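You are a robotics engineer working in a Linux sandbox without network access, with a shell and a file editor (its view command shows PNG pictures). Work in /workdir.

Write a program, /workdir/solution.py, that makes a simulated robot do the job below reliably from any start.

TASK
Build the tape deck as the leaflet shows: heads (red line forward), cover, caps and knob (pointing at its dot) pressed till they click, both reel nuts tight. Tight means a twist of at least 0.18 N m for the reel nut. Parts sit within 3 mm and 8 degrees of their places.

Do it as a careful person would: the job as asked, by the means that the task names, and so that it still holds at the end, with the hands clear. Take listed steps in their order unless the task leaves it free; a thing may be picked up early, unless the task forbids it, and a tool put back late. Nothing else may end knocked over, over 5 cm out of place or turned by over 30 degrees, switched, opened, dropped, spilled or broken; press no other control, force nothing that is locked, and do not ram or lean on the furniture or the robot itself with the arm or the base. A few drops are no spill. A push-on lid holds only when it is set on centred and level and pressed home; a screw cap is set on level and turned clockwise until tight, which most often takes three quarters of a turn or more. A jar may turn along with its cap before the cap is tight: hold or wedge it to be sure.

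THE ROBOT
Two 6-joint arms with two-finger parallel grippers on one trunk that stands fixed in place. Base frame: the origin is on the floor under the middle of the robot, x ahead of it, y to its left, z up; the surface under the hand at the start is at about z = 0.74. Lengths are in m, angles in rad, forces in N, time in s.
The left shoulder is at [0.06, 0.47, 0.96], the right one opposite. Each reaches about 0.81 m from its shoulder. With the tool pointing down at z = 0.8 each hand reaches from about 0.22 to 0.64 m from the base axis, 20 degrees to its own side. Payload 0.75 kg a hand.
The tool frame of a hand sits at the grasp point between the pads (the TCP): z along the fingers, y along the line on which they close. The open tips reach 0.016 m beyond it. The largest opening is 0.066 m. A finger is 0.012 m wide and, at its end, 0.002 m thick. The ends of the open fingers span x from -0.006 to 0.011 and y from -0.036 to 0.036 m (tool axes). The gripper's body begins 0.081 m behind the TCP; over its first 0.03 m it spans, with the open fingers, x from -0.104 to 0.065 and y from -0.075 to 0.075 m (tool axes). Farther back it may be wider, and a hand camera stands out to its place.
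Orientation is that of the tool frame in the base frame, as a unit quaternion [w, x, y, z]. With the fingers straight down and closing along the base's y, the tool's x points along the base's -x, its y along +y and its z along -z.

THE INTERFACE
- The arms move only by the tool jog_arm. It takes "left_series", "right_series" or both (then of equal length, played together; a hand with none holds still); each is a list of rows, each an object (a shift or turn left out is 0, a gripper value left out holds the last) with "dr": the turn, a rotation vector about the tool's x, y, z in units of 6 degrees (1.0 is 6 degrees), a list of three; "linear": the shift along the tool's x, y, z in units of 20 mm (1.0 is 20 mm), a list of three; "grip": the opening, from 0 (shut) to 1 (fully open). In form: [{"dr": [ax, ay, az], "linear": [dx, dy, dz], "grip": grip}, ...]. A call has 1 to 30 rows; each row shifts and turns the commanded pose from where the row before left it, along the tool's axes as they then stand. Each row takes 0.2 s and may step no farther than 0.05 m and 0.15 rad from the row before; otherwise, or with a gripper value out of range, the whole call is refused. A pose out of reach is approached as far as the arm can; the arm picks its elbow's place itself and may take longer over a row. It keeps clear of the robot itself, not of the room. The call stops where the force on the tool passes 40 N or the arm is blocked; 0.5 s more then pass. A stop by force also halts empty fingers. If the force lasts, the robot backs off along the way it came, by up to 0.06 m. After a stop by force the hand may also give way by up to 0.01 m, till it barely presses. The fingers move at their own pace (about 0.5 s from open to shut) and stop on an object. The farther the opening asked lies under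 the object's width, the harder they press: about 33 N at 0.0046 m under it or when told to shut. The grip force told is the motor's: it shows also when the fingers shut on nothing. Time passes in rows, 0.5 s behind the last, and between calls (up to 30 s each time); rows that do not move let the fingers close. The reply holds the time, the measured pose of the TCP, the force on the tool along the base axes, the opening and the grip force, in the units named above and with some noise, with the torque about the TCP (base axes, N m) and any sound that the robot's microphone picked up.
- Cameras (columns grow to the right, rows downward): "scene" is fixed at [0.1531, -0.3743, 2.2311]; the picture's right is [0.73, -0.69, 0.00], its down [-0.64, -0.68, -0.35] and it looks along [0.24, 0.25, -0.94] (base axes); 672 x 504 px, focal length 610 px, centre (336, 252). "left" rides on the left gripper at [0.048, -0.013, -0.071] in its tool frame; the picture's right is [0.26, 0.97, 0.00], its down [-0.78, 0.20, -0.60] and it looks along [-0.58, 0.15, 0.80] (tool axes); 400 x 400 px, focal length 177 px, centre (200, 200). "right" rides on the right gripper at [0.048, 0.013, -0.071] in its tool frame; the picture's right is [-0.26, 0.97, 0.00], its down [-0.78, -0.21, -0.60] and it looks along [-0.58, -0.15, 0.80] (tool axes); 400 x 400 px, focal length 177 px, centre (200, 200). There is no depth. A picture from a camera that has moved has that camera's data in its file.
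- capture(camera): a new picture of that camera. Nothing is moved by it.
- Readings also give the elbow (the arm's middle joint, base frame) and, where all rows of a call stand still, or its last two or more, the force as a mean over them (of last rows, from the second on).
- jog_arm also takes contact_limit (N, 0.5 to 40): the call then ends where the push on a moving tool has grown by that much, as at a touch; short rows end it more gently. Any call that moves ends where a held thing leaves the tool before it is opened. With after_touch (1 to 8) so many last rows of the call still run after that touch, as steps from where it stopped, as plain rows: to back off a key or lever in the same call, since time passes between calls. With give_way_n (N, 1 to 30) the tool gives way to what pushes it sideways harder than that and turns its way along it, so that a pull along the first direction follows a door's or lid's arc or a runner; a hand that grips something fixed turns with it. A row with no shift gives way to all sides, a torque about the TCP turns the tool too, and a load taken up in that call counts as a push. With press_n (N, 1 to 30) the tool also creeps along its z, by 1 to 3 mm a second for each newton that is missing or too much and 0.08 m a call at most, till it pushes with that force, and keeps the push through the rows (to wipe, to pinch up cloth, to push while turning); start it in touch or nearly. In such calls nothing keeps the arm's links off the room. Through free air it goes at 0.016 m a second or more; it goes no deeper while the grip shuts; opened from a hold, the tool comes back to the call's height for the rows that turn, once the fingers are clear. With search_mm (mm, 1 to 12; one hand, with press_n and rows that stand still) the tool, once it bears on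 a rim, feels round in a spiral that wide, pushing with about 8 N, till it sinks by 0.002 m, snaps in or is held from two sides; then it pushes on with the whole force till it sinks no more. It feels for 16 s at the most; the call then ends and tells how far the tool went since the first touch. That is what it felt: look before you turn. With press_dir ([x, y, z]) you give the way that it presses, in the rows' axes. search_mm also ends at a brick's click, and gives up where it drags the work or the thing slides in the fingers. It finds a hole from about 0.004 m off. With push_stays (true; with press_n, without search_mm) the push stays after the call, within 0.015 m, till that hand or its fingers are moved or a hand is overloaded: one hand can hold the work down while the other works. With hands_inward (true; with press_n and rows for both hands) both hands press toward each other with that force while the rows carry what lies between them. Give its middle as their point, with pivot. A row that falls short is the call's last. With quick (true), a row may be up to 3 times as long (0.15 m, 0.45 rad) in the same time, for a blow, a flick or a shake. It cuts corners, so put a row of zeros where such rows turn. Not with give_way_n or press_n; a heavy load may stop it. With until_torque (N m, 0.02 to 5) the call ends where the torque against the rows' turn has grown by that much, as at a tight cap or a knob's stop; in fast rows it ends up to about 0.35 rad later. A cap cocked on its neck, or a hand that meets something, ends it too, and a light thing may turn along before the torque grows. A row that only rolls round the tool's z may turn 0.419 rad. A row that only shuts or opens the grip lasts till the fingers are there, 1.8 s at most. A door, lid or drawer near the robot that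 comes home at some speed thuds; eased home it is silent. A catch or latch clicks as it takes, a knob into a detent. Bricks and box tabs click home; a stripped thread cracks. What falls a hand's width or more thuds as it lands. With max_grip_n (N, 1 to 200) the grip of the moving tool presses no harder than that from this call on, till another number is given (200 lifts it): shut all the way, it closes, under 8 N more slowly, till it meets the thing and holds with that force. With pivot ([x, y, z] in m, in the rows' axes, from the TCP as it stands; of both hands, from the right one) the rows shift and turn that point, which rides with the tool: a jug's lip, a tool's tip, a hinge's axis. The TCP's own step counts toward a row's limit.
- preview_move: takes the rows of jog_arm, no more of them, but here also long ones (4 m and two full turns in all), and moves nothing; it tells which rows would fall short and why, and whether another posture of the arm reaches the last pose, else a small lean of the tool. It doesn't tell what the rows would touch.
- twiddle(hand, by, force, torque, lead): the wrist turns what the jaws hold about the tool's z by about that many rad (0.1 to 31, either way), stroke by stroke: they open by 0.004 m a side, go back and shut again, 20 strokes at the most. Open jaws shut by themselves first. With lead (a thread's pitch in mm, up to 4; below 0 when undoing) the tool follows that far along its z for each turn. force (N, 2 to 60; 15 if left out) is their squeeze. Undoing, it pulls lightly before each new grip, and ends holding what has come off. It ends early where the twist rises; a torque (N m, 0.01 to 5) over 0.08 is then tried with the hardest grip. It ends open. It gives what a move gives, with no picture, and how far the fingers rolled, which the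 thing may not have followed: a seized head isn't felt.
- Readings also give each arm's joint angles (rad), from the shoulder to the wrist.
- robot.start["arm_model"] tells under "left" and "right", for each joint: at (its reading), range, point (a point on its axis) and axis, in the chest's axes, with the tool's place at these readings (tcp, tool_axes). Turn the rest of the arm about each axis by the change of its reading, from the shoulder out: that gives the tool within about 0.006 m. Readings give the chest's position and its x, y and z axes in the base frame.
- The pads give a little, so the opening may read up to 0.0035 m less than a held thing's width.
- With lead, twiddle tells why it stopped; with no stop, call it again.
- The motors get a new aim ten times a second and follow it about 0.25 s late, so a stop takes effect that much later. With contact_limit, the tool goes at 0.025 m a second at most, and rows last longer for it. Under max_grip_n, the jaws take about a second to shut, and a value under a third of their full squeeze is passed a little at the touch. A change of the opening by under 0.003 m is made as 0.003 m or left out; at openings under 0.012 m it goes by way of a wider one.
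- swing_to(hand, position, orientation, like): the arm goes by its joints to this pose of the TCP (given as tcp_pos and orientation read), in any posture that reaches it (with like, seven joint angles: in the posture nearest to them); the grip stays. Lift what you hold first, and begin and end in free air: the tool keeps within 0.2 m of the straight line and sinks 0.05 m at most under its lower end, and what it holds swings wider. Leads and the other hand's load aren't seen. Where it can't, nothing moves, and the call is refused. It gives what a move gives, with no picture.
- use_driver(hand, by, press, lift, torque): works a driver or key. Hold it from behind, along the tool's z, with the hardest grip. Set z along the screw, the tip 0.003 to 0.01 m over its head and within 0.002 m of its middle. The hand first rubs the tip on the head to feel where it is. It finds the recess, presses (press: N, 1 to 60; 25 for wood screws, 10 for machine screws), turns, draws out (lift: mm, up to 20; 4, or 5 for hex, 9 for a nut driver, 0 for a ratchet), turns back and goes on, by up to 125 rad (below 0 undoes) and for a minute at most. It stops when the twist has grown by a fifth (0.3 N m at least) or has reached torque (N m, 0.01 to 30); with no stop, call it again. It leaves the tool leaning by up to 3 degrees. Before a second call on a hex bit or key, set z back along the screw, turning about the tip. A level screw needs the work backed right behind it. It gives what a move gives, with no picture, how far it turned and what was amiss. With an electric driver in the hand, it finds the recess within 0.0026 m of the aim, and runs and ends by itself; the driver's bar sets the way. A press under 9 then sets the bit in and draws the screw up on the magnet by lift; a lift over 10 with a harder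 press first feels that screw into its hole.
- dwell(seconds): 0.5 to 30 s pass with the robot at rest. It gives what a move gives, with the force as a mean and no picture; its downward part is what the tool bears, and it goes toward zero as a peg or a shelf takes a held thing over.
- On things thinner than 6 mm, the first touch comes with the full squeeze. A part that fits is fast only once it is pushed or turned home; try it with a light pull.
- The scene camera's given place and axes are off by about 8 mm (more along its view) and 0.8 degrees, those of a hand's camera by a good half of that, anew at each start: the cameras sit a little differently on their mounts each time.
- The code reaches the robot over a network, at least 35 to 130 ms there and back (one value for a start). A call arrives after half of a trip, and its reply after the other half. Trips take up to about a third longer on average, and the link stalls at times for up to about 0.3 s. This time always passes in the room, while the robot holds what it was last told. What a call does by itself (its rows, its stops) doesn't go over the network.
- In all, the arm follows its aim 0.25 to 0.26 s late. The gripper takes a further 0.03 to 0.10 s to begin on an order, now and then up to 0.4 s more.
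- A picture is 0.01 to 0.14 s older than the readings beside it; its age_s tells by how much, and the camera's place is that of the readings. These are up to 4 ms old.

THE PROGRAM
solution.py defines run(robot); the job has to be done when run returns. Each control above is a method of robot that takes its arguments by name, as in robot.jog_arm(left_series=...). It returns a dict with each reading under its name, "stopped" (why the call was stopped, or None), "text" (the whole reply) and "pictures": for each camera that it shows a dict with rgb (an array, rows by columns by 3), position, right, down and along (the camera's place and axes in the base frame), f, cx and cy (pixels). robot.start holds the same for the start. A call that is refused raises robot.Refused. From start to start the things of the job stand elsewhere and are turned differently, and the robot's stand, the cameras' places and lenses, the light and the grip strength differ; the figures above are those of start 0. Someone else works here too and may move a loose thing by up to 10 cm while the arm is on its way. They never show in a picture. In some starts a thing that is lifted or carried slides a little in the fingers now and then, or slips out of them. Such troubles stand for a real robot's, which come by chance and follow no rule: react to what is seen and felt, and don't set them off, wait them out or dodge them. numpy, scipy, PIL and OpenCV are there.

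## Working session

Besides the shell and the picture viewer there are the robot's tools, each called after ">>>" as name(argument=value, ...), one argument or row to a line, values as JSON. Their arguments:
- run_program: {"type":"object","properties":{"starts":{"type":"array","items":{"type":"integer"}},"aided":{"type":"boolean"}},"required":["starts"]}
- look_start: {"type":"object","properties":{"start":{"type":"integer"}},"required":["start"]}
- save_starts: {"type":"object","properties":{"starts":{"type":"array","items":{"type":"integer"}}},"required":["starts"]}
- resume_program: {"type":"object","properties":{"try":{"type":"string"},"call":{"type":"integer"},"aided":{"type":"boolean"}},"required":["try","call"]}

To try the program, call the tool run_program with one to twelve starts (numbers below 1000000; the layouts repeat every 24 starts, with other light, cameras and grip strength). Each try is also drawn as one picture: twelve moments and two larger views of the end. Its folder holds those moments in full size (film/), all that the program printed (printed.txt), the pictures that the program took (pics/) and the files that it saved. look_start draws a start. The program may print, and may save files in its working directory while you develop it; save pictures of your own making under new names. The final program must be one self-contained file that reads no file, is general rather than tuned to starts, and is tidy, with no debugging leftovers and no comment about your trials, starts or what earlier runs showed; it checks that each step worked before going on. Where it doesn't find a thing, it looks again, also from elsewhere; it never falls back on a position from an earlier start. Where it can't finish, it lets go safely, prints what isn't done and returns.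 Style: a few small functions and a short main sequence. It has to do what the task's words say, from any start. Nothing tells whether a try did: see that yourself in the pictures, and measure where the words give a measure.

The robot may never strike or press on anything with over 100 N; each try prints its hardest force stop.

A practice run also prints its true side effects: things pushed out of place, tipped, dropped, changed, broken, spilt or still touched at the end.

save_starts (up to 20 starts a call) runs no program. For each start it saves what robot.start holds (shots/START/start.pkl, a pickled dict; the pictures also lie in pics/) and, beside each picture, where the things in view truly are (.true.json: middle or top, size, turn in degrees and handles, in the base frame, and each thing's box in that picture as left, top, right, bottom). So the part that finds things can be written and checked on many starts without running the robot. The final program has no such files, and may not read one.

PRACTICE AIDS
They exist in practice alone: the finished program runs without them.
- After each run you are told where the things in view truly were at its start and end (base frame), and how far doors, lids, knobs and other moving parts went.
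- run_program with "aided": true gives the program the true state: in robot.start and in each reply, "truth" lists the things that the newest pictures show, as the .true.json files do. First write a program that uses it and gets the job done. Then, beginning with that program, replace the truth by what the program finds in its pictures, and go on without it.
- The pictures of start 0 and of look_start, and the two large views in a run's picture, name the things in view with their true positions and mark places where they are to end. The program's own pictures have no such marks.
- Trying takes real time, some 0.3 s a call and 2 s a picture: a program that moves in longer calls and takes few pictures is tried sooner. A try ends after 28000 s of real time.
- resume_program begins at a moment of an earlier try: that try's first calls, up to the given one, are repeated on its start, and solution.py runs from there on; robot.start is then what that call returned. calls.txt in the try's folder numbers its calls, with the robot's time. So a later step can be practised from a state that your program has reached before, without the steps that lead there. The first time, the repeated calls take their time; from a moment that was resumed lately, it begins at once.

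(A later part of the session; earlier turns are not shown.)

View /tmp/m.png

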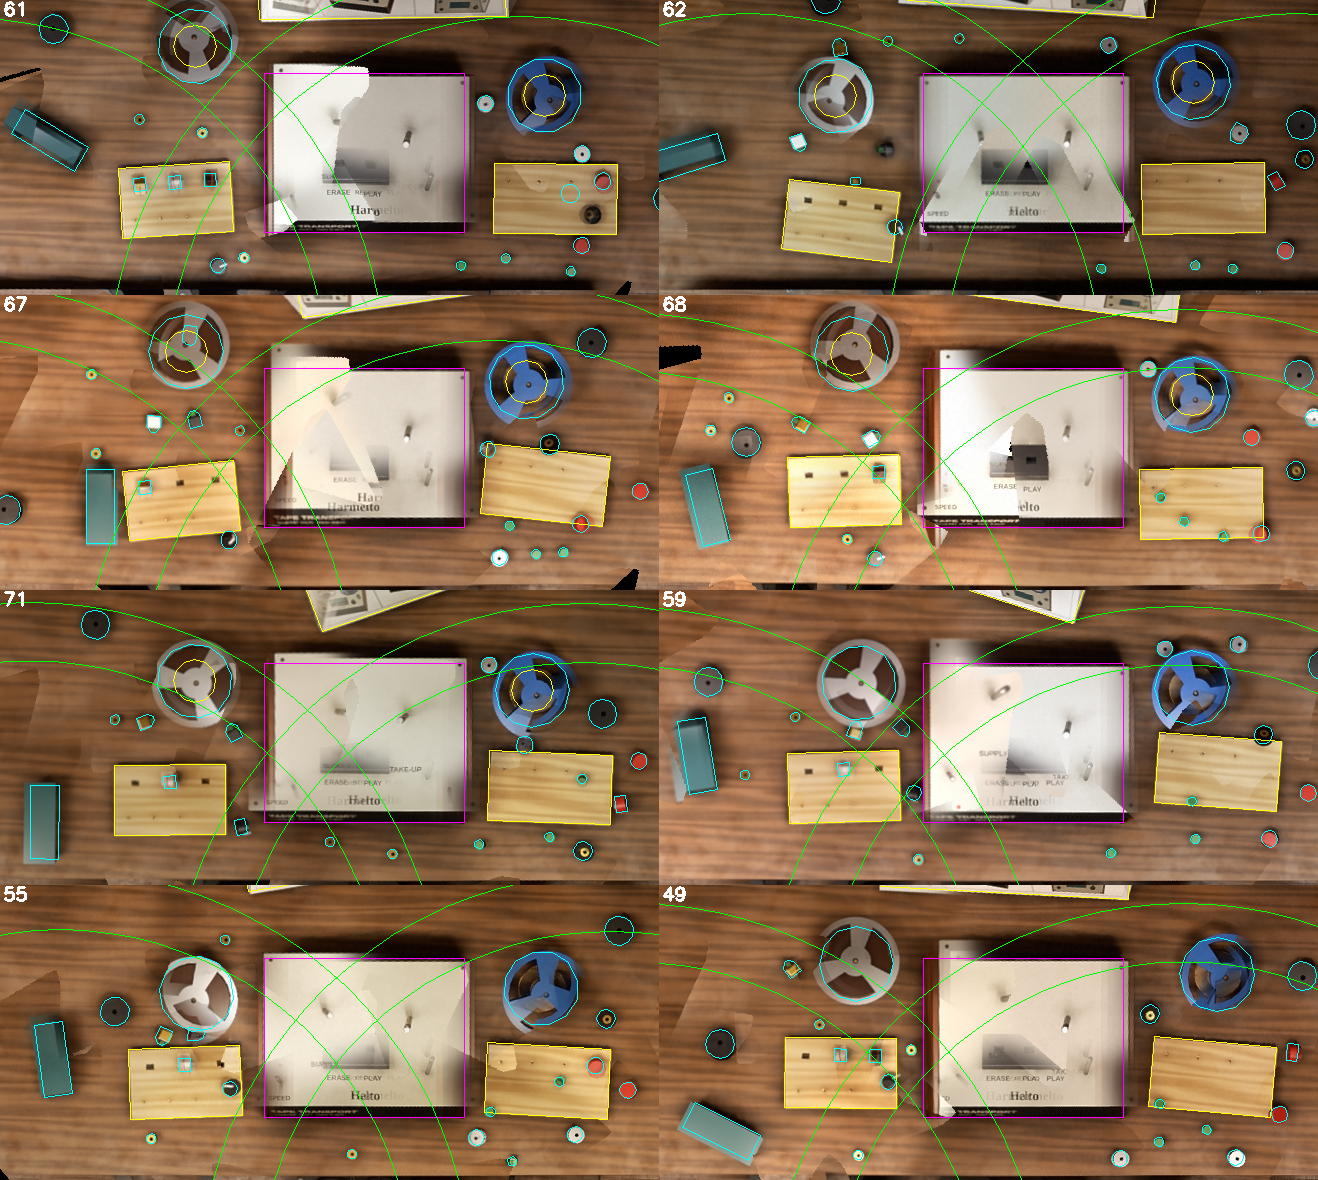

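```bash
cd /workdir && ls && wc -l src/*.py dev/*.py && cat build.sh && cat src/a_base.py src/b_room.py
```

```text
__pycache__
build.sh
dev
pics
runs
shots
solution.py
src
src_v6
start0
   117 src/a_base.py
    86 src/b_room.py
   198 src/c_arm.py
   156 src/d_calib.py
   138 src/e_kinds.py
   128 src/f_vision.py
   240 src/g_scene.py
   235 src/h_plan.py
    24 src/i_steps.py
   427 src/j_job.py
    31 dev/ba0.py
    16 dev/ba1.py
    12 dev/ba2.py
    26 dev/ba3.py
    35 dev/ba4.py
    39 dev/ba5.py
     1 dev/cfg.py
    22 dev/decks.py
    55 dev/dry.py
     6 dev/edit.py
    34 dev/exp1.py
    39 dev/exp2.py
    22 dev/exp3.py
     9 dev/exp4.py
    77 dev/exp5.py
    12 dev/exp6.py
    14 dev/exp7.py
    33 dev/exp8.py
    16 dev/geo.py
    14 dev/gripview.py
    51 dev/hooks.py
    74 dev/k2.py
    42 dev/kinfit.py
   113 dev/kit.py
    89 dev/o.py
    17 dev/off.py
    14 dev/t_fail.py
    12 dev/t_loc.py
    18 dev/t_plan.py
    14 dev/t_survey.py
    12 dev/top.py
    80 dev/vis0.py
  2798 total
#!/bin/sh
# build.sh [dev files...] : solution.py from src/, with optional dev files appended
cd /workdir; cat src/*.py "$@" > solution.py; python3 -m py_compile solution.py && wc -l solution.py
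"""Builds the tape deck with two arms, guided by their hand cameras.

All places are kept in the deck's frame: origin in the middle of its top plate, x to the back, y to the left, z up.
"""
from contextlib import suppress

import cv2
import numpy as np
from numpy.linalg import inv, norm
from scipy.spatial.transform import Rotation

cv2.setNumThreads(1)
MM, DEG = 1e-3, np.pi / 180
EX, EY, EZ = np.eye(3)
RANDOM = np.random.default_rng(0)


class Trouble(Exception):
    """A step did not work out."""


# ---------------------------------------------------------------- poses

def frame(R=np.eye(3), p=(0, 0, 0)):
    """Pose matrix (or a stack of them) from rotation and position."""
    R, p = np.asarray(R), np.asarray(p)
    M = np.zeros(np.broadcast_shapes(R.shape[:-2], p.shape[:-1]) + (4, 4))
    M[..., :3, :3], M[..., :3, 3], M[..., 3, 3] = R, p, 1
    return M


def turn(axis, angle):
    """Pose (or a stack of them) turned about a unit axis."""
    K, a = np.cross(np.eye(3), axis), np.asarray(angle, float)[..., None, None]
    return frame(np.eye(3) + np.sin(a) * K + (1 - np.cos(a)) * (K @ K))


def shift(x=0., y=0., z=0.):
    return frame(p=np.stack(np.broadcast_arrays(x, y, z), -1))


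def twist(x):
    """Pose from a shift and a rotation vector."""
    return frame(cv2.Rodrigues(np.array(x[3:6], float))[0], x[:3])


def untwist(M):
    return np.r_[M[:3, 3], Rotation.from_matrix(M[:3, :3]).as_rotvec()]


def place(M, points):
    return np.asarray(points) @ np.swapaxes(M[..., :3, :3], -1, -2) + (M[..., None, :3, 3] if M.ndim > 2 else M[:3, 3])


def unit(v):
    return v / (norm(v, axis=-1, keepdims=True) + 1e-12)


def angle_between(a, b):
    return np.arccos(np.clip((unit(a) * unit(b)).sum(-1), -1, 1))


def ramp(x, zero, one):
    return np.clip((x - zero) / (one - zero), 0, 1)


def grid(*axes):
    """All combinations of the axes' values, one flat array for each axis."""
    return [g.ravel() for g in np.meshgrid(*axes, indexing='ij')]


def slopes(function, x, step=1e-5):
    """Value and Jacobian of a vector function."""
    y = function(x)
    return y, np.stack([(function(x + d) - y) / step for d in np.eye(len(x)) * step], -1)


# ---------------------------------------------------------------- kinematics (shoulder frame, right arm's signs)

ELBOW, FOREARM, HAND = np.array([.0595, 0, .3]), .3, .2
LOW = np.array([-1.6, -1.7, .25, -2.97, -1.65, -2.97])
HIGH = np.array([1.6, 1.17, 2.85, 2.97, 1.65, 2.97])


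def links(q):
    """Poses of elbow and tool."""
    q = np.moveaxis(q, -1, 0)
    elbow = turn(EZ, q[0]) @ turn(EY, q[1]) @ frame(p=ELBOW)
    wrist = elbow @ turn(EY, q[2]) @ shift(z=FOREARM)
    return elbow, wrist @ turn(EZ, q[3]) @ turn(EY, q[4]) @ turn(EZ, q[5]) @ shift(z=HAND)


def strain(q):
    """Cost of a posture: a stretched elbow, a straight wrist or a joint near its limit."""
    cost = (2 * ramp(q[..., 2], .8, .3) + 2 * ramp(abs(q[..., 4]), .35, .1)
            + ramp(np.minimum(q - LOW, HIGH - q).min(-1), .2, 0))
    return np.nan_to_num(cost, nan=np.inf)


def forward(q):
    return links(q)[1]


def inverse(M):
    """Joint angles for both wrist postures, shape (..., 2, 6); NaN where out of reach."""
    w = M[..., :3, 3] - HAND * M[..., :3, 2]
    upper, bend = norm(ELBOW), np.arctan2(ELBOW[0], ELBOW[2])
    cos = ((w * w).sum(-1) - upper ** 2 - FOREARM ** 2) / (2 * upper * FOREARM)
    e = np.arccos(np.where(abs(cos) <= 1, cos, np.nan))
    q1, q3 = np.arctan2(w[..., 1], w[..., 0]), e + bend
    q2 = (np.arctan2(norm(w[..., :2], axis=-1), w[..., 2]) - bend
          - np.arctan2(FOREARM * np.sin(e), upper + FOREARM * np.cos(e)))
    W = turn(EY, -q2 - q3) @ turn(EZ, -q1) @ M
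    return np.stack([np.stack([q1, q2, q3, np.arctan2(s * W[..., 1, 2], s * W[..., 0, 2]),
                               s * np.arccos(np.clip(W[..., 2, 2], -1, 1)),
                               np.arctan2(s * W[..., 2, 1], -s * W[..., 2, 0])], -1) for s in (1, -1)], -2)


# ---------------------------------------------------------------- the deck, the gripper and room to move

PLATE = np.array([134.6, 161.7]) * MM
TABLE, TABLE_EDGE = -74.5 * MM, -235 * MM
GUIDE_POSTS, PINCH_POST, CAPSTAN = [(-40, 138), (-40, -138)], (-92, -94), (-69, -94)
SPINDLES, KNOB_SHAFT, SOCKETS = [(58, 80), (58, -80)], (-103, 124.5), [(-68, 49), (-68, 12), (-68, -25)]
OPEN, TIP, TIP_MIDDLE = 66 * MM, 15.5 * MM, 3 * MM


def box_points(xs, ys, zs, step=1000):
    """Points on the faces of a box given in mm."""
    axes = [np.linspace(a, b, int(np.ceil((b - a) / s)) + 1) for (a, b), s in zip((xs, ys, zs), np.broadcast_to(step, 3))]
    P = np.stack(grid(*axes), -1)
    return P[((P == P.min(0)) | (P == P.max(0))).any(1)] * MM


def finger_points(width):
    """Points on both fingers at an opening, shape (2, n, 3)."""
    z = np.array([15.5, 12, 8, 3, -3, -10, -18, -27, -37, -50, -64])
    back = np.minimum(15.5 - z, 67)
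    low, high, inner, outer = -2 - .38 * back, 8 + .3 * back, .08 * back, 2 + .39 * back
    P = np.concatenate([np.c_[low + a * (high - low), width / 2 / MM + y, z] for a in (0, .3, .7, 1) for y in (inner, outer)])
    return np.stack([P, P * [1, -1, 1]]) * MM


BODY = np.concatenate([box_points((-18, 18), (-75, 75), (-100, -76), (18, 14, 24)),
                       box_points((40, 65), (-28, 28), (-100, -80), (13, 14, 20)),
                       box_points((-35, 25), (-25, 25), (-220, -110), (60, 25, 28)),
                       place(shift(-.106, 0, -.099) @ turn(EY, 25 * DEG), box_points((0, 66), (-25, 25), (-25, 0), (17, 13, 25)))])
HULL = np.r_[BODY[::3], box_points((-35, 25), (-25, 25), (-230, -220)), finger_points(OPEN)[:, [11, 18, 20, 77, 84, 86]].reshape(-1, 3)]


def clear_of_self(tools):
    """Whether the gripper keeps off the arm's own column and platform, for tool poses in the shoulder's frame."""
    P = place(tools, HULL)
    column = norm(np.maximum(P, [-9, -9, -.03]) + [0, 0, .03], axis=-1)
    platform = norm(np.maximum(P[..., ::2] - [.11, -.13], 0), axis=-1)
    return ((column > .11) & (platform > .014)).all(-1)


class Room:
    """Height maps of all that the gripper must keep off."""
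    CELL, HALF = 1.5 * MM, np.array([.6, .85])

    def __init__(self, solids, roofs=()):
        """Solids are point sets, taken as their outlines from above at their greatest height; roofs have room below."""
        self.roofs, heights = roofs, np.full(np.int32(2 * self.HALF / self.CELL), TABLE, np.float32)
        for points in sorted(solids, key=lambda P: P[:, 2].max()):
            outline = cv2.convexHull(np.int32(((points[:, :2] + self.HALF) / self.CELL)[:, ::-1] * 16 - 8))
            cv2.fillConvexPoly(heights, outline, float(points[:, 2].max()), cv2.LINE_8, 4)
        self.maps = {k: cv2.dilate(heights, np.ones((2 * k + 1,) * 2)) for k in (0, 1, 2, 6)}

    def above(self, points, margin):
        """Height of points over what lies within a margin of so many cells."""
        i = np.int32(np.clip((points[..., :2] + self.HALF) / self.CELL, 0, np.array(self.maps[0].shape) - 1))
        free = points[..., 2] - self.maps[margin][i[..., 0], i[..., 1]]
        for middle, radius, half in self.roofs:
            under = ((points[..., :2] - middle[:2]) ** 2).sum(-1) < (radius + margin * self.CELL) ** 2
            free = np.where(under, np.minimum(free, abs(points[..., 2] - middle[2]) - half), free)
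        return free

    def fingers(self, tools, width, margin=1):
        return self.above(place(tools, finger_points(width).reshape(-1, 3)), margin).min(-1)

    def body(self, tools, margin=2):
        return self.above(place(tools, BODY), margin).min(-1)

    def clearance(self, tools, width, load=None):
        """Least height of the gripper (and of the points it carries) over things, for each tool pose."""
        free = np.minimum(self.fingers(tools, width), self.body(tools))
        return free if load is None else np.minimum(free, self.above(place(tools, load), 1).min(-1))


def block(xs, ys, top):
    return box_points(xs, ys, (top - 1, top))


def disc(x, y, radius, top):
    a = np.arange(16) * np.pi / 8
    return np.c_[x + radius * np.cos(a), y + radius * np.sin(a), np.full(16, top)] * MM


DECK = ([block((-135, 135), (-170, 170), 0), block((-88, -48), (-46, 70), 10), disc(*CAPSTAN, 4, 25),
         disc(*KNOB_SHAFT, 3, 12)] + [disc(*p, 3, 33) for p in GUIDE_POSTS + [PINCH_POST]]
        + [disc(*p, 4, 37) for p in SPINDLES])
```

```bash
cd /workdir && cat src/c_arm.py
```

```text
# ---------------------------------------------------------------- an arm with its camera

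PLAY = np.array([4, 9, 4, 2.5, 2.5, 2]) * MM        # how far each joint trails its aim by friction, rad
SLACK = np.array([15, 32, 15, 12, 12, 10]) * MM     # a step back that surely reverses each joint
SAG = np.array([0, 8.5, 0, 0, 0, 0]) * MM
TRAVEL_COST = np.array([1, 1, 1, .5, .5, .35])


def rows_between(A, B):
    """Rows of jog_arm that lead from pose A to pose B."""
    x = untwist(inv(A) @ B)
    n = int(max(norm(x[:3]) / .047, norm(x[3:]) / .145)) + 1
    return [{'linear': (twist(-x * i / n)[:3, :3] @ x[:3] / n / .02).tolist(), 'dr': (x[3:] / n / (6 * DEG)).tolist()}
            for i in range(n)]


class Arm:
    """Moves one arm. Its calibration holds base pose (6), joint offsets (6) and camera mounting (6)."""

    def __init__(self, robot, name):
        self.robot, self.name, self.side = robot, name, 1 if name == 'right' else -1
        self.signs = np.array([self.side, 1, 1, self.side, 1, self.side])
        self.shoulder = np.array([.06, -.47 * self.side, .96])
        self.lag, self.opening, self.load, self.clicked = np.zeros(6), OPEN, None, False
        self.read(robot.start)
        picture = robot.start['pictures'][name]
        axes = Rotation.from_matrix(np.array([picture[k] for k in ('right', 'down', 'along')]).T).as_matrix()
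        self.nominal_mount = inv(forward(self.q)) @ frame(axes, picture['position'] - self.shoulder)
        self.guess_deck(np.array([.49, -.11, .812]))

    def guess_deck(self, middle):
        """Starts the calibration afresh, with the deck about there in the robot's frame."""
        self.cal = np.r_[self.shoulder - middle, np.zeros(15)]
        self.doubt = np.diag(np.r_[.05, .05, .01, .003, .003, .05, 1e-4, [.05] * 5, [.005] * 3, [.008] * 3] ** 2)

    def read(self, reply):
        """Takes in a reply; the finely read places of tool and elbow sharpen the coarse joint angles."""
        self.reply, get = reply, lambda key: np.array(reply[f'{self.name}_{key}'])
        tool = frame(Rotation.from_quat(np.roll(get('orientation'), -1)).as_matrix(), get('tcp_pos') - self.shoulder)
        coarse = np.delete(get('joint angles'), 2) * self.signs

        def misfit(q):
            elbow, M = links(q)
            return np.r_[untwist(inv(tool) @ M) * [8, 8, 8, .7, .7, .7], q - coarse,
                         8 * (elbow[:3, 3] + self.shoulder - get('elbow'))]
        error, J = slopes(misfit, coarse)
        self.q = coarse - np.linalg.lstsq(J, error, rcond=None)[0]
        self.width = float(get('gripper_width'))
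        return reply

    def tool(self, q=None, cal=None):
        """True tool pose at the joint readings q."""
        q, cal = self.q if q is None else q, self.cal if cal is None else cal
        return twist(cal[:6]) @ forward(q + cal[6:12])

    def mount(self, cal=None):
        return self.nominal_mount @ twist((self.cal if cal is None else cal)[12:])

    def outlines(self):
        """Point sets that stand for this arm and its load in a Room."""
        elbow, wrist = place(twist(self.cal[:6]) @ links(self.q)[0], [0, 0, 0]), place(self.tool(), -HAND * EZ)
        forearm = np.concatenate([joint + circle(.06) + .05 * EZ for joint in (elbow, wrist)])
        return [forearm, place(self.tool(), HULL), place(self.tool(), self.load)]

    def solve(self, tools):
        """Joint readings, shape (..., 2, 6), that put the tool there; NaN beyond reach or limits."""
        q = inverse(inv(twist(self.cal[:6])) @ tools) - self.cal[6:12]
        q[~((q > LOW) & (q < HIGH)).all(-1)] = np.nan
        near = np.isfinite(q[..., 0]) & (tools[..., None, 0, 3] < self.cal[0] + .36)
        q[near] = np.where(clear_of_self(forward(q[near]))[:, None], q[near], np.nan)
        return q

    def nearest(self, tool, q=None):
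        """The joint readings for a tool pose that lie next to q."""
        q = self.q if q is None else q
        options = inverse(inv(twist(self.cal[:6])) @ tool) - self.cal[6:12]
        options = q + (options - q + np.pi) % (2 * np.pi) - np.pi
        best = options[np.argmin(np.nan_to_num(abs(options - q).sum(1), nan=99))]
        if not ((best > LOW - .07) & (best < HIGH + .05)).all():
            raise Trouble('a pose is out of reach')
        return best

    def jog(self, rows, **options):
        for i in range(0, len(rows), 30):
            reply = self.read(self.robot.jog_arm(**{self.name + '_series': rows[i:i + 30]}, **options))
            self.clicked |= 'snap' in reply['text']
            if 'now the measured' in reply['text'] or 'press_n' in options:
                self.lag = SAG
            if self.load is not None and self.width < .4 * self.opening:
                self.load = None
                raise Trouble('the part has slipped out of the fingers')
            if reply['stopped']:
                break
        return self.reply

    def follow(self, path, **options):
        """Leads the joints through a path, aiming ahead of it by their friction."""
        rows, last, aim = [], self.q, forward(self.q + self.lag - SAG)
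        for q in path:
            self.lag = np.clip(self.lag + 12 * np.sign(q - last) * np.maximum(abs(q - last) - 1e-3, 0), -PLAY, PLAY)
            last, before, aim = q, aim, forward(q + self.lag - SAG)
            rows += rows_between(before, aim)
        return self.jog(rows + [{}], **options)

    def line(self, goal, step=.02, **options):
        """Moves the tool straight to a pose."""
        start, path = self.tool(), [self.q]
        x = untwist(inv(start) @ goal)
        n = int(max(norm(x[:3]) / step, norm(x[3:]) / .12)) + 1
        for i in range(1, n + 1):
            path.append(self.nearest(start @ twist(x * i / n), path[-1]))
        return self.follow(path[1:], **options)

    def rise(self, height, **options):
        return self.line(shift(z=height) @ self.tool(), **options)

    def settle(self, goal, tolerance=.9 * MM, tries=5, point=(0, 0, TIP)):
        """Brings a point of the tool to where the goal pose has it, every joint's play taken up for going down."""
        target = self.nearest(goal)
        sinking = self.nearest(shift(z=-2 * MM) @ goal) - target
        way = np.where(sinking > 0, 1, -1)
        for attempt in range(tries):
            miss = place(goal, point) - place(self.tool(), point)
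            if attempt and norm(miss * [1, 1, .5]) < tolerance:
                return True
            share = 1 if attempt == 0 or norm(miss) > 3 * MM else .6
            before = self.q + self.lag - SAG
            self.lag = way * PLAY
            aim = self.q + share * (target - self.q) + self.lag - SAG
            poses = forward(np.array([before] + [aim - way * SLACK * k for k in (1, 1, .3, 0)]))
            self.jog([row for A, B in zip(poses, poses[1:]) for row in rows_between(A, B)] + [{}])
        return False

    def press(self, force, rows=2, **options):
        """Pushes straight down with a force."""
        self.jog([{}] * rows, press_n=force, press_dir=(-self.tool()[2, :3]).tolist(), **options)

    def route(self, goal, room):
        """A joint path to the goal, arched as much as it takes to clear the room."""
        t = np.linspace(0, 1, 60)[:, None]
        plain = [-size * np.eye(6)[joint] for size in (0, .06, .12, .2, .3, .45, .6) for joint in (1, 2)]
        wild = np.linspace(.1, 1, 400)[:, None] * RANDOM.normal([0, -.5, -.3, 0, 0, 0], [.3, .4, .6, .5, .7, .5], (400, 6))
        for arch in [*plain, *wild]:
            path = self.q + t * (goal - self.q) + arch * np.minimum(1, 5 * np.minimum(t, 1 - t))
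            free = room.clearance(self.tool(path), self.opening, self.load)
            wanted = np.minimum(.03, np.minimum(free[0] + t[:, 0] * .15, free[-1] + (1 - t[:, 0]) * .15) - .004)
            within = (path > np.minimum(LOW, self.q) - .08) & (path < np.maximum(HIGH, self.q) + .06)
            if (free > wanted).all() and within.all() and clear_of_self(forward(path[10:-10])).all():
                break
        else:
            raise Trouble('no free way')
        tools = forward(path)
        size = np.max([norm(np.diff(tools[:, :3, 3], axis=0), axis=1) / .04, abs(np.diff(path, axis=0)).max(1) / .2,
                       norm(np.diff(tools[:, :3, :3], axis=0), axis=(1, 2)) / .19], 0)
        gone = np.r_[0, np.cumsum(size + 1e-9)]
        marks = np.linspace(0, gone[-1], int(gone[-1]) + 2)[1:]
        return np.stack([np.interp(marks, gone, joint) for joint in path.T], 1)

    def travel(self, goal, room):
        for attempt in range(4):
            self.follow(self.route(goal, room))
            if abs(self.q - goal).max() < .08:
                return
        raise Trouble(f'the {self.name} arm does not get where it should')

    def park(self, room):
        goal = np.r_[-.25 * self.side, -.75, 1.9, self.q[3:]]
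        if abs(self.q - goal).max() > .1:
            self.travel(goal, room)

    def grip(self, width, **options):
        self.opening, self.load = min(width, OPEN), None
        if abs(self.width - self.opening) > MM:
            self.jog([{'grip': self.opening / OPEN}], **options)

    def aim_camera(self, target, distance, room, direction=-EZ, heading=None):
        """Joint readings that show the target above the fingertips, seen as nearly along direction as may be."""
        azimuth, slant, roll, extra = grid(np.arange(16) * np.pi / 8, np.arange(0, 61, 10) * DEG, np.arange(18) * np.pi / 9, [0, .04, .1])
        rays = turn(EZ, azimuth) @ turn(EY, np.pi - slant) @ turn(EZ, roll)
        tools = frame(p=target) @ rays @ shift(z=-distance - extra) @ turn(EX, -.25) @ inv(self.mount())
        q = self.solve(tools)
        beam = np.stack(grid([-.012, 0, .012], [-.012, 0, .012], np.arange(-.15, -.03, .008)), -1)
        hidden = (room.above(place(frame(p=target) @ rays[::54], beam), 0) < 0).reshape(-1, 9, len(beam) // 9).any(2).mean(1)
        cost = 6 * angle_between(rays[:, :3, 2], direction) + 30 * extra + 8 * np.repeat(hidden, 54)
        cost = cost[:, None] + .5 * abs(q - self.q) @ TRAVEL_COST + .7 * strain(q)
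        if heading is not None:
            cost += 3 * angle_between(-rays[:, :3, 1], np.array([np.cos(heading), np.sin(heading), 0]))[:, None]
        order = np.argsort(cost.ravel())[:np.isfinite(cost).sum()]
        for batch in np.array_split(order, 12):
            free = batch[room.clearance(tools[batch // 2], self.opening) > .025]
            if len(free):
                return q.reshape(-1, 6)[free[0]]
        raise Trouble('no view of that place')

    def snap(self):
        return Picture(self, self.robot.capture(camera=self.name)['pictures'][self.name])
```

```bash
cd /workdir && cat src/d_calib.py src/e_kinds.py
```

```text
# ---------------------------------------------------------------- pictures and calibration

def sample(image, uv):
    """Bilinear look-up; zero outside the picture."""
    flat = np.float32(uv).reshape(-1, uv.shape[-2], 2)
    values = cv2.remap(image, flat, None, cv2.INTER_LINEAR)
    return values.reshape(uv.shape[:-1] + image.shape[2:])


class Picture:
    """A hand camera's picture, with the arm's state when it was taken."""

    def __init__(self, arm, data):
        self.arm, self.q, self.width = arm, arm.q.copy(), arm.width
        self.rgb, self.focal = np.float32(data['rgb']), data['f']
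        self.centre, self.layers = np.array([data['cx'], data['cy']]) - .5, {}
        self.update()

    def update(self):
        """Takes the camera's pose from the arm's calibration, and marks what the fingers leave in view."""
        self.camera = self.arm.tool(self.q) @ self.arm.mount()
        self.view, self.up = inv(self.camera), EZ
        self.free = np.ones(self.rgb.shape[:2], np.float32)
        for finger in finger_points(self.width):
            uv = self.pixels(place(inv(self.arm.mount()), finger))
            cv2.fillConvexPoly(self.free, cv2.convexHull(np.int32(np.clip(uv, -3000, 3000))), 0)
        self.free = cv2.erode(self.free, np.ones((5, 5)), borderValue=0)

    def from_hand(self):
        """Makes the tool's frame the one in which the picture is used."""
        self.camera, self.view, self.up = self.arm.mount(), inv(self.arm.mount()), self.arm.tool(self.q)[2, :3]
        return self

    def pixels(self, points):
        return points[..., :2] / np.maximum(points[..., 2:], .004) * self.focal + self.centre

    def project(self, points):
        return self.pixels(place(self.view, points))


def strokes(corners, count):
    """Points along the given line pieces, with a second point a little further along each."""
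    t = np.linspace(.03, .97, count)[:, None]
    return (np.concatenate([a + t * (b - a) for a, b in corners]),
            np.concatenate([a + t * (b - a) + MM * unit(b - a) for a, b in corners]))


PLATE_CORNERS = np.array([[1, 1, 0], [1, -1, 0], [-1, -1, 0], [-1, 1, 0]]) * np.r_[PLATE, 0]
PLATE_EDGES = strokes(np.stack([PLATE_CORNERS, np.roll(PLATE_CORNERS, -1, 0)], 1), 50)
FINGER_LINES = np.array([[(-13.5, 36.5, -15), (-3.5, 33.7, 12.5)], [(-.5, 33.2, 15.8), (6.5, 33, 15.2)],
                         [(6.8, 38.7, 15.5), (10, 45.3, 0)]]) * MM
FINGER_EDGES = strokes([*FINGER_LINES[:, ::-1], *(FINGER_LINES * [1, -1, 1])], 8)


def find_steps(picture, image, free, view, edges, reach):
    """Where the image steps from bright to dark across the projected edges (dark lies left of their way)."""
    points = place(view, edges[0])
    uv = picture.pixels(points)
    along = unit(picture.pixels(place(view, edges[1])) - uv)
    normal = along[:, ::-1] * [1, -1]
    s = np.arange(-reach - 2, reach + 2.01, .5)
    probes = uv[:, None] + s[:, None] * normal[:, None]
    profile = np.mean([sample(image, probes + k * along[:, None]) for k in (-1, 0, 1)], 0)
    seen = sample(free, probes) > .99
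    step = (profile[:, :-4] - profile[:, 4:]) * seen[:, :-4] * seen[:, 4:]
    strong = step * (profile[:, :-4] > 1.4 * profile[:, 4:]) * np.exp(-.5 * (s[2:-2] / reach) ** 2)
    best = np.clip(strong.argmax(1), 2, step.shape[1] - 3)
    peak = np.take_along_axis(step, best[:, None] + np.arange(-2, 3), 1)
    weight = np.maximum(peak - .5 * peak.max(1, keepdims=True), 1e-9)
    offset = s[best + 2] + .5 * weight @ np.arange(-2, 3) / weight.sum(1)
    seen = seen[:, len(s) // 2 - 4] & seen[:, len(s) // 2 + 4] & (points[:, 2] > .02)
    return seen & (peak[:, 2] > 25) & (strong.max(1) > 10), uv + offset[:, None] * normal, normal, seen


def edge_evidence(picture, image, free, view_of, edges, cal, reach):
    """Normal equations that a picture's edges give for the calibration, and the share of edges that fit."""
    view = view_of(cal)
    good, found, normal, seen = find_steps(picture, image, free, view, edges, reach)
    error, J = slopes(lambda x: ((picture.pixels(place(twist(x) @ view, edges[0][good])) - found[good])
                                 * normal[good]).sum(1), np.zeros(6))
    scale = max(.5, reach / 4)
    weight = 1 / (scale ** 2 + error ** 2)
    H, g = J.T @ (J * weight[:, None]), J.T @ (weight * error)
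    wobble = inv(np.eye(6) + H * np.repeat([.15 * MM, .001], 3) ** 2)
    K = slopes(lambda c: untwist(view_of(c) @ inv(view)), cal)[1]
    return K.T @ wobble @ H @ K, K.T @ wobble @ g, (abs(error) < 1).sum() / max(seen.sum(), 20)


def calibrate(arm, pictures, prior, reaches, with_fingers=False):
    """Fits the arm's calibration to the plate's edges (and the fingers'); returns how well the worst picture fits."""
    mean, information = prior[0], inv(prior[1])
    sources = [(p, p.rgb.min(2), p.free, lambda c, p=p: inv(arm.tool(p.q, c) @ arm.mount(c)), PLATE_EDGES) for p in pictures]
    if with_fingers:
        brightest = np.max([p.rgb.mean(2) for p in pictures], 0)
        sources.append((pictures[0], brightest, np.ones_like(brightest), lambda c: inv(arm.mount(c)), FINGER_EDGES))
    for reach in reaches:
        H, g, fits = zip(*[edge_evidence(*source, arm.cal, reach) for source in sources])
        arm.doubt = inv(information + sum(H))
        arm.cal = arm.cal - arm.doubt @ (sum(g) + information @ (arm.cal - mean))
    for p in pictures:
        p.update()
    return min(fits)


def spot_deck(picture):
    """Shift of the white plate with its dark head block from where the calibration has it."""
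    cell = 5 * MM
    x, y = np.meshgrid(np.arange(-90, 91) * cell, np.arange(-110, 111) * cell, indexing='ij')
    uv = picture.project(np.stack([x, y, 0 * x], -1))
    blue, seen = sample(picture.rgb.min(2), uv), sample(picture.free, uv)
    white = (np.clip(blue / np.percentile(blue[seen > .5], 95), .3, .7) - .5) * seen
    x, y = x[55:-55, 70:-70], y[55:-55, 70:-70]
    pattern = np.where((abs(x) < PLATE[0]) & (abs(y) < PLATE[1]), 1., -1.5)
    pattern[(abs(x + .068) < .02) & (abs(y - .012) < .058)] = -3
    score = cv2.filter2D(np.float32(white), -1, np.float32(pattern), borderType=cv2.BORDER_CONSTANT)
    return np.r_[(np.unravel_index(score.argmax(), score.shape) - np.array([90, 110])) * cell, 0]


def find_deck(arm, room):
    """Finds the deck from high above; returns the picture and the calibration that was assumed before."""
    for side, ahead in ((0, 0), (0, -.08), (.12, 0), (-.12, 0), (0, .08)):
        middle = arm.shoulder - arm.cal[:3]
        arm.travel(arm.aim_camera(np.array([ahead, side, 0]), .42, room), room)
        picture = arm.snap()
        arm.guess_deck(middle + spot_deck(picture))
        prior = arm.cal, arm.doubt
        if calibrate(arm, [picture], prior, (20, 16, 12, 8, 5, 3, 3)) > .6:
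            return picture, prior
        arm.guess_deck(middle)
    raise Trouble('the deck is not to be seen')


def plate_colour(pictures):
    """The white plate's colour relative to its green: the cast of light and camera."""
    points = np.stack(grid(np.linspace(0, .12, 8), np.linspace(-.14, .14, 12), [0]), -1)
    colours = np.concatenate([sample(p.rgb, p.project(points))[sample(p.free, p.project(points)) > .9] for p in pictures])
    return np.median(colours / (colours[:, 1:2] + 1), 0)


def learn_arm(arm, room):
    """Looks at the deck with the wrist in many postures, to learn the arm's errors and where the deck is."""
    first, prior = find_deck(arm, room)
    pictures = [first]
    outward = np.arctan2(*-arm.cal[1::-1])
    for heading, distance, x in ((2.6, .34, 0), (1.7, .3, -.04), (.8, .26, 0), (0, .3, 0), (-.8, .26, -.04), (-1.7, .3, 0), (-2.6, .24, -.04)):
        target = np.array([x, -.04 * arm.side, 0])
        arm.travel(arm.aim_camera(target, distance, room, heading=outward + heading * arm.side), room)
        pictures.append(arm.snap())
        calibrate(arm, pictures[-1:], (arm.cal, arm.doubt), (20, 12, 6))
        calibrate(arm, pictures, prior, (6, 4, 3))
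    if calibrate(arm, pictures, prior, (12, 8, 5, 3, 2, 2), with_fingers=True) < .5:
        raise Trouble(f'the {arm.name} camera does not agree with its arm')
    arm.white = plate_colour(pictures)
    return pictures



# ---------------------------------------------------------------- what the parts look like (sizes in mm)

def circle(radius, count=20):
    a = np.arange(count) * 2 * np.pi / count
    return np.c_[np.cos(a), np.sin(a), 0 * a] * radius


def rows(*columns):
    """Table whose columns are points, directions or numbers, repeated where only one is given."""
    columns = [np.atleast_2d(np.asarray(c, np.float32)) for c in columns]
    count = max(len(c) for c in columns)
    return np.hstack([np.broadcast_to(c, (count, c.shape[1])) for c in columns])


class Shape:
    """Edges (point, piece, the two faces' normals, worth inside the outline) and painted spots (point, normal, area)."""

    def __init__(self, size, paint, is_round, mirror=False):
        """A mirror shows its paint only where it reflects what is above."""
        self.size, self.paint, self.is_round, self.mirror = np.array(size) * MM, paint, is_round, mirror
        self.edges, self.spots = np.zeros((0, 13), np.float32), {}
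        half = np.array(size) / 2
        self.scale = np.sqrt(size[0] * size[1]) * MM
        if is_round:
            self.hull = np.r_[circle(half[0], 12) + half[2] * EZ, circle(half[0], 12) - half[2] * EZ] * MM
        else:
            self.hull = box_points(*np.c_[-half, half])

    def edge(self, points, pieces, one, other, worth=1.):
        self.edges = np.r_[self.edges, rows(points * MM, pieces * MM, one, other, worth)]
        return self

    def spot(self, paint, points, normal, area, neutral=.5):
        """Adds spots that count for a pose where the paint shows more than neutral, else against it."""
        points = np.atleast_2d(points)
        new = rows(points * MM, normal, area * MM ** 2 / len(points), neutral)
        self.spots[paint] = np.r_[self.spots.get(paint, new[:0]), new]
        return self

    def ring(self, radius, z, normal, other, worth=1., count=20):
        around = circle(1, count)
        return self.edge(around * radius + z * EZ, np.cross(EZ, around) * radius * 2 * np.pi / count, normal, other, worth)

    def band(self, paint, inner, outer, z, normal, worth=1., neutral=.5, count=10):
        radii = np.sqrt(inner ** 2 + (outer ** 2 - inner ** 2) * np.array([.2, .65]))
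        points = np.r_[circle(radii[0], count), place(turn(EZ, np.pi / count), circle(radii[1], count))] + z * EZ
        return self.spot(paint, points, normal, worth * np.pi * (outer ** 2 - inner ** 2), neutral)


def cylinder(diameter, height, paint, holes=(0, 0), hub=0, mirror=False):
    """A round part with holes of these diameters in top and bottom."""
    shape, r, around = Shape((diameter, diameter, height), paint, True, mirror), diameter / 2, circle(1)
    for up, hole in zip((EZ, -EZ), holes):
        z = up[2] * height / 2
        shape.ring(r, z, up, around, .7).band(paint, max(hole, hub) / 2 + .5, r, z, up)
        if hole:
            shape.ring(hole / 2, z, up, up, count=10).band('hole', 0, hole * .4, z, up, 3, .3, 2)
        if hub:
            shape.ring(hub / 2, z, up, up, count=10).band('brass', hole / 2 + 1, hub / 2, z, up, 2, count=5)
        before, after = (place(turn(EZ, a), around) for a in (-np.pi / 20, np.pi / 20))
        shape.edge(around * r + z / 2 * EZ, EZ * height / 2, before, after, 0)
        shape.spot(paint, around[::2] * r + z / 2 * EZ, around[::2], np.pi * r * height)
    return shape


def cuboid(size, paint, bevel=0., mirror=False, count=5):
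    shape, half = Shape(size, paint, False, mirror), np.array(size) / 2
    t = (np.arange(count)[:, None] + .5) / count * 2 - 1
    for a, b, c in (np.roll(np.eye(3), k, 0) for k in range(3)):
        for i, j in ((1, 1), (1, -1), (-1, 1), (-1, -1)):
            shape.edge((i * a + j * b + t * c) * (half - .3 * bevel), 2 * c * half / count, i * a, j * b, .5)
        u, v = np.array(grid([-.65, 0, .65], [-.65, 0, .65]))[..., None]
        for i in (1, -1):
            shape.spot(paint, (u * a + v * b + i * c) * half, i * c, 4 * (a @ half) * (b @ half))
    return shape


def painted_line(shape, paint, start, end, normal, worth):
    """A thin line that stands out from what is beside it."""
    points = np.linspace(start, end, 6)
    beside = 3.5 * unit(np.cross(normal, np.subtract(end, start)))
    shape.spot(paint, points, normal, worth, .15)
    return shape.spot(paint, np.r_[points + beside, points - beside], normal, -worth, 0)


def head(paint, mirror=False):
    shape = cuboid((22, 20, 20), paint, 2, mirror)
    painted_line(shape, 'red', (-10, 0, 10), (-2, 0, 10), EZ, 200)
    painted_line(shape, 'red', (-11, 0, -7), (-11, 0, 9), -EX, 300)
    plug = cuboid((8, 12, 8), 'green').spots['green']
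    shape.spot('green', plug[:, :3] / MM - 14 * EZ, plug[:, 3:6], 1000, 0)
    shape.hull = np.r_[shape.hull, box_points((-4, 4), (-6, 6), (-18, -17))]
    return shape


def knob():
    shape = painted_line(cylinder(25, 17, 'black', (0, 5)), 'white', (2, 0, 8.5), (12, 0, 8.5), EZ, 300)
    return painted_line(shape, 'white', (12.5, 0, -1), (12.5, 0, 8), EX, 100)


def cover():
    """A box that is open below and at the front."""
    shape = cuboid((48, 124.5, 35), 'teal', count=8)
    front = shape.edges[:, 0] < -23 * MM
    shape.edges[front & (shape.edges[:, 2] < -17 * MM), :3] += [0, 0, 31.5 * MM]
    spots = shape.spots['teal']
    spots[spots[:, 3] < -.5, 6:] *= [-.5, 1]
    return shape


def reel(paint):
    """A hub and a rim joined by three spokes, the first along x."""
    shape = Shape((127, 127, 12), paint, True)
    shape.ring(63.7, 6, EZ, circle(1, 40), count=40).ring(3.4, 6, EZ, EZ, count=10).ring(63.7, -6, -EZ, circle(1, 40), count=40)
    shape.band(paint, 55, 63, 6, EZ, 2, count=20).band(paint, 6, 21, 6, EZ, 2)
    radii = np.linspace(26, 50, 4)[:, None]
    for spoke in (0, 120, 240):
        ways = turn(EZ, (spoke + np.array([-18.5, 18.5, -9, 9, 32, 50, 70, 88])) * DEG)[:, :3, 0]
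        for way in ways[:2]:
            shape.edge(radii * way + 6 * EZ, 8 * way, EZ, EZ, .6)
        for radius in (22, 54):
            shape.edge(radius * ways[4:] + 6 * EZ, np.cross(EZ, ways[4:]) * radius * .36, EZ, EZ, .6)
        shape.spot(paint, (radii[1::2] * ways[2:4, None]).reshape(-1, 3) + 6 * EZ, EZ, 1200)
        shape.spot(paint, (radii[1:3] * ways[5:7, None]).reshape(-1, 3) + 6 * EZ, EZ, -1200)
    return shape


SHAPES = {
    'full reel': reel('steel'), 'empty reel': reel('blue'), 'cover': cover(),
    'reel table': cylinder(49.3, 16, 'black', (8, 8)), 'reel nut': cylinder(28, 18, 'red', (0, 8)),
    'cap': cylinder(15.6, 13, 'green', (0, 5)), 'guide roller': cylinder(26.6, 14, 'steel', (5.4, 5.4), mirror=True),
    'pinch roller': cylinder(31.4, 14, 'black', (4.6, 4.6), 15.3), 'spacer': cylinder(16.3, 10, 'brass', (4.6, 4.6), mirror=True),
    'knob': knob(),
    'erase head': head('black'), 'record head': head('brass', True), 'play head': head('steel'),
    'left tray': cuboid((119, 189, 12), 'pine', count=8), 'right tray': cuboid((119, 209, 12), 'pine', count=8),
    'leaflet': cuboid((297, 420, 1), 'steel', count=12), 'stand': cylinder(72, 36, 'pine')}
```

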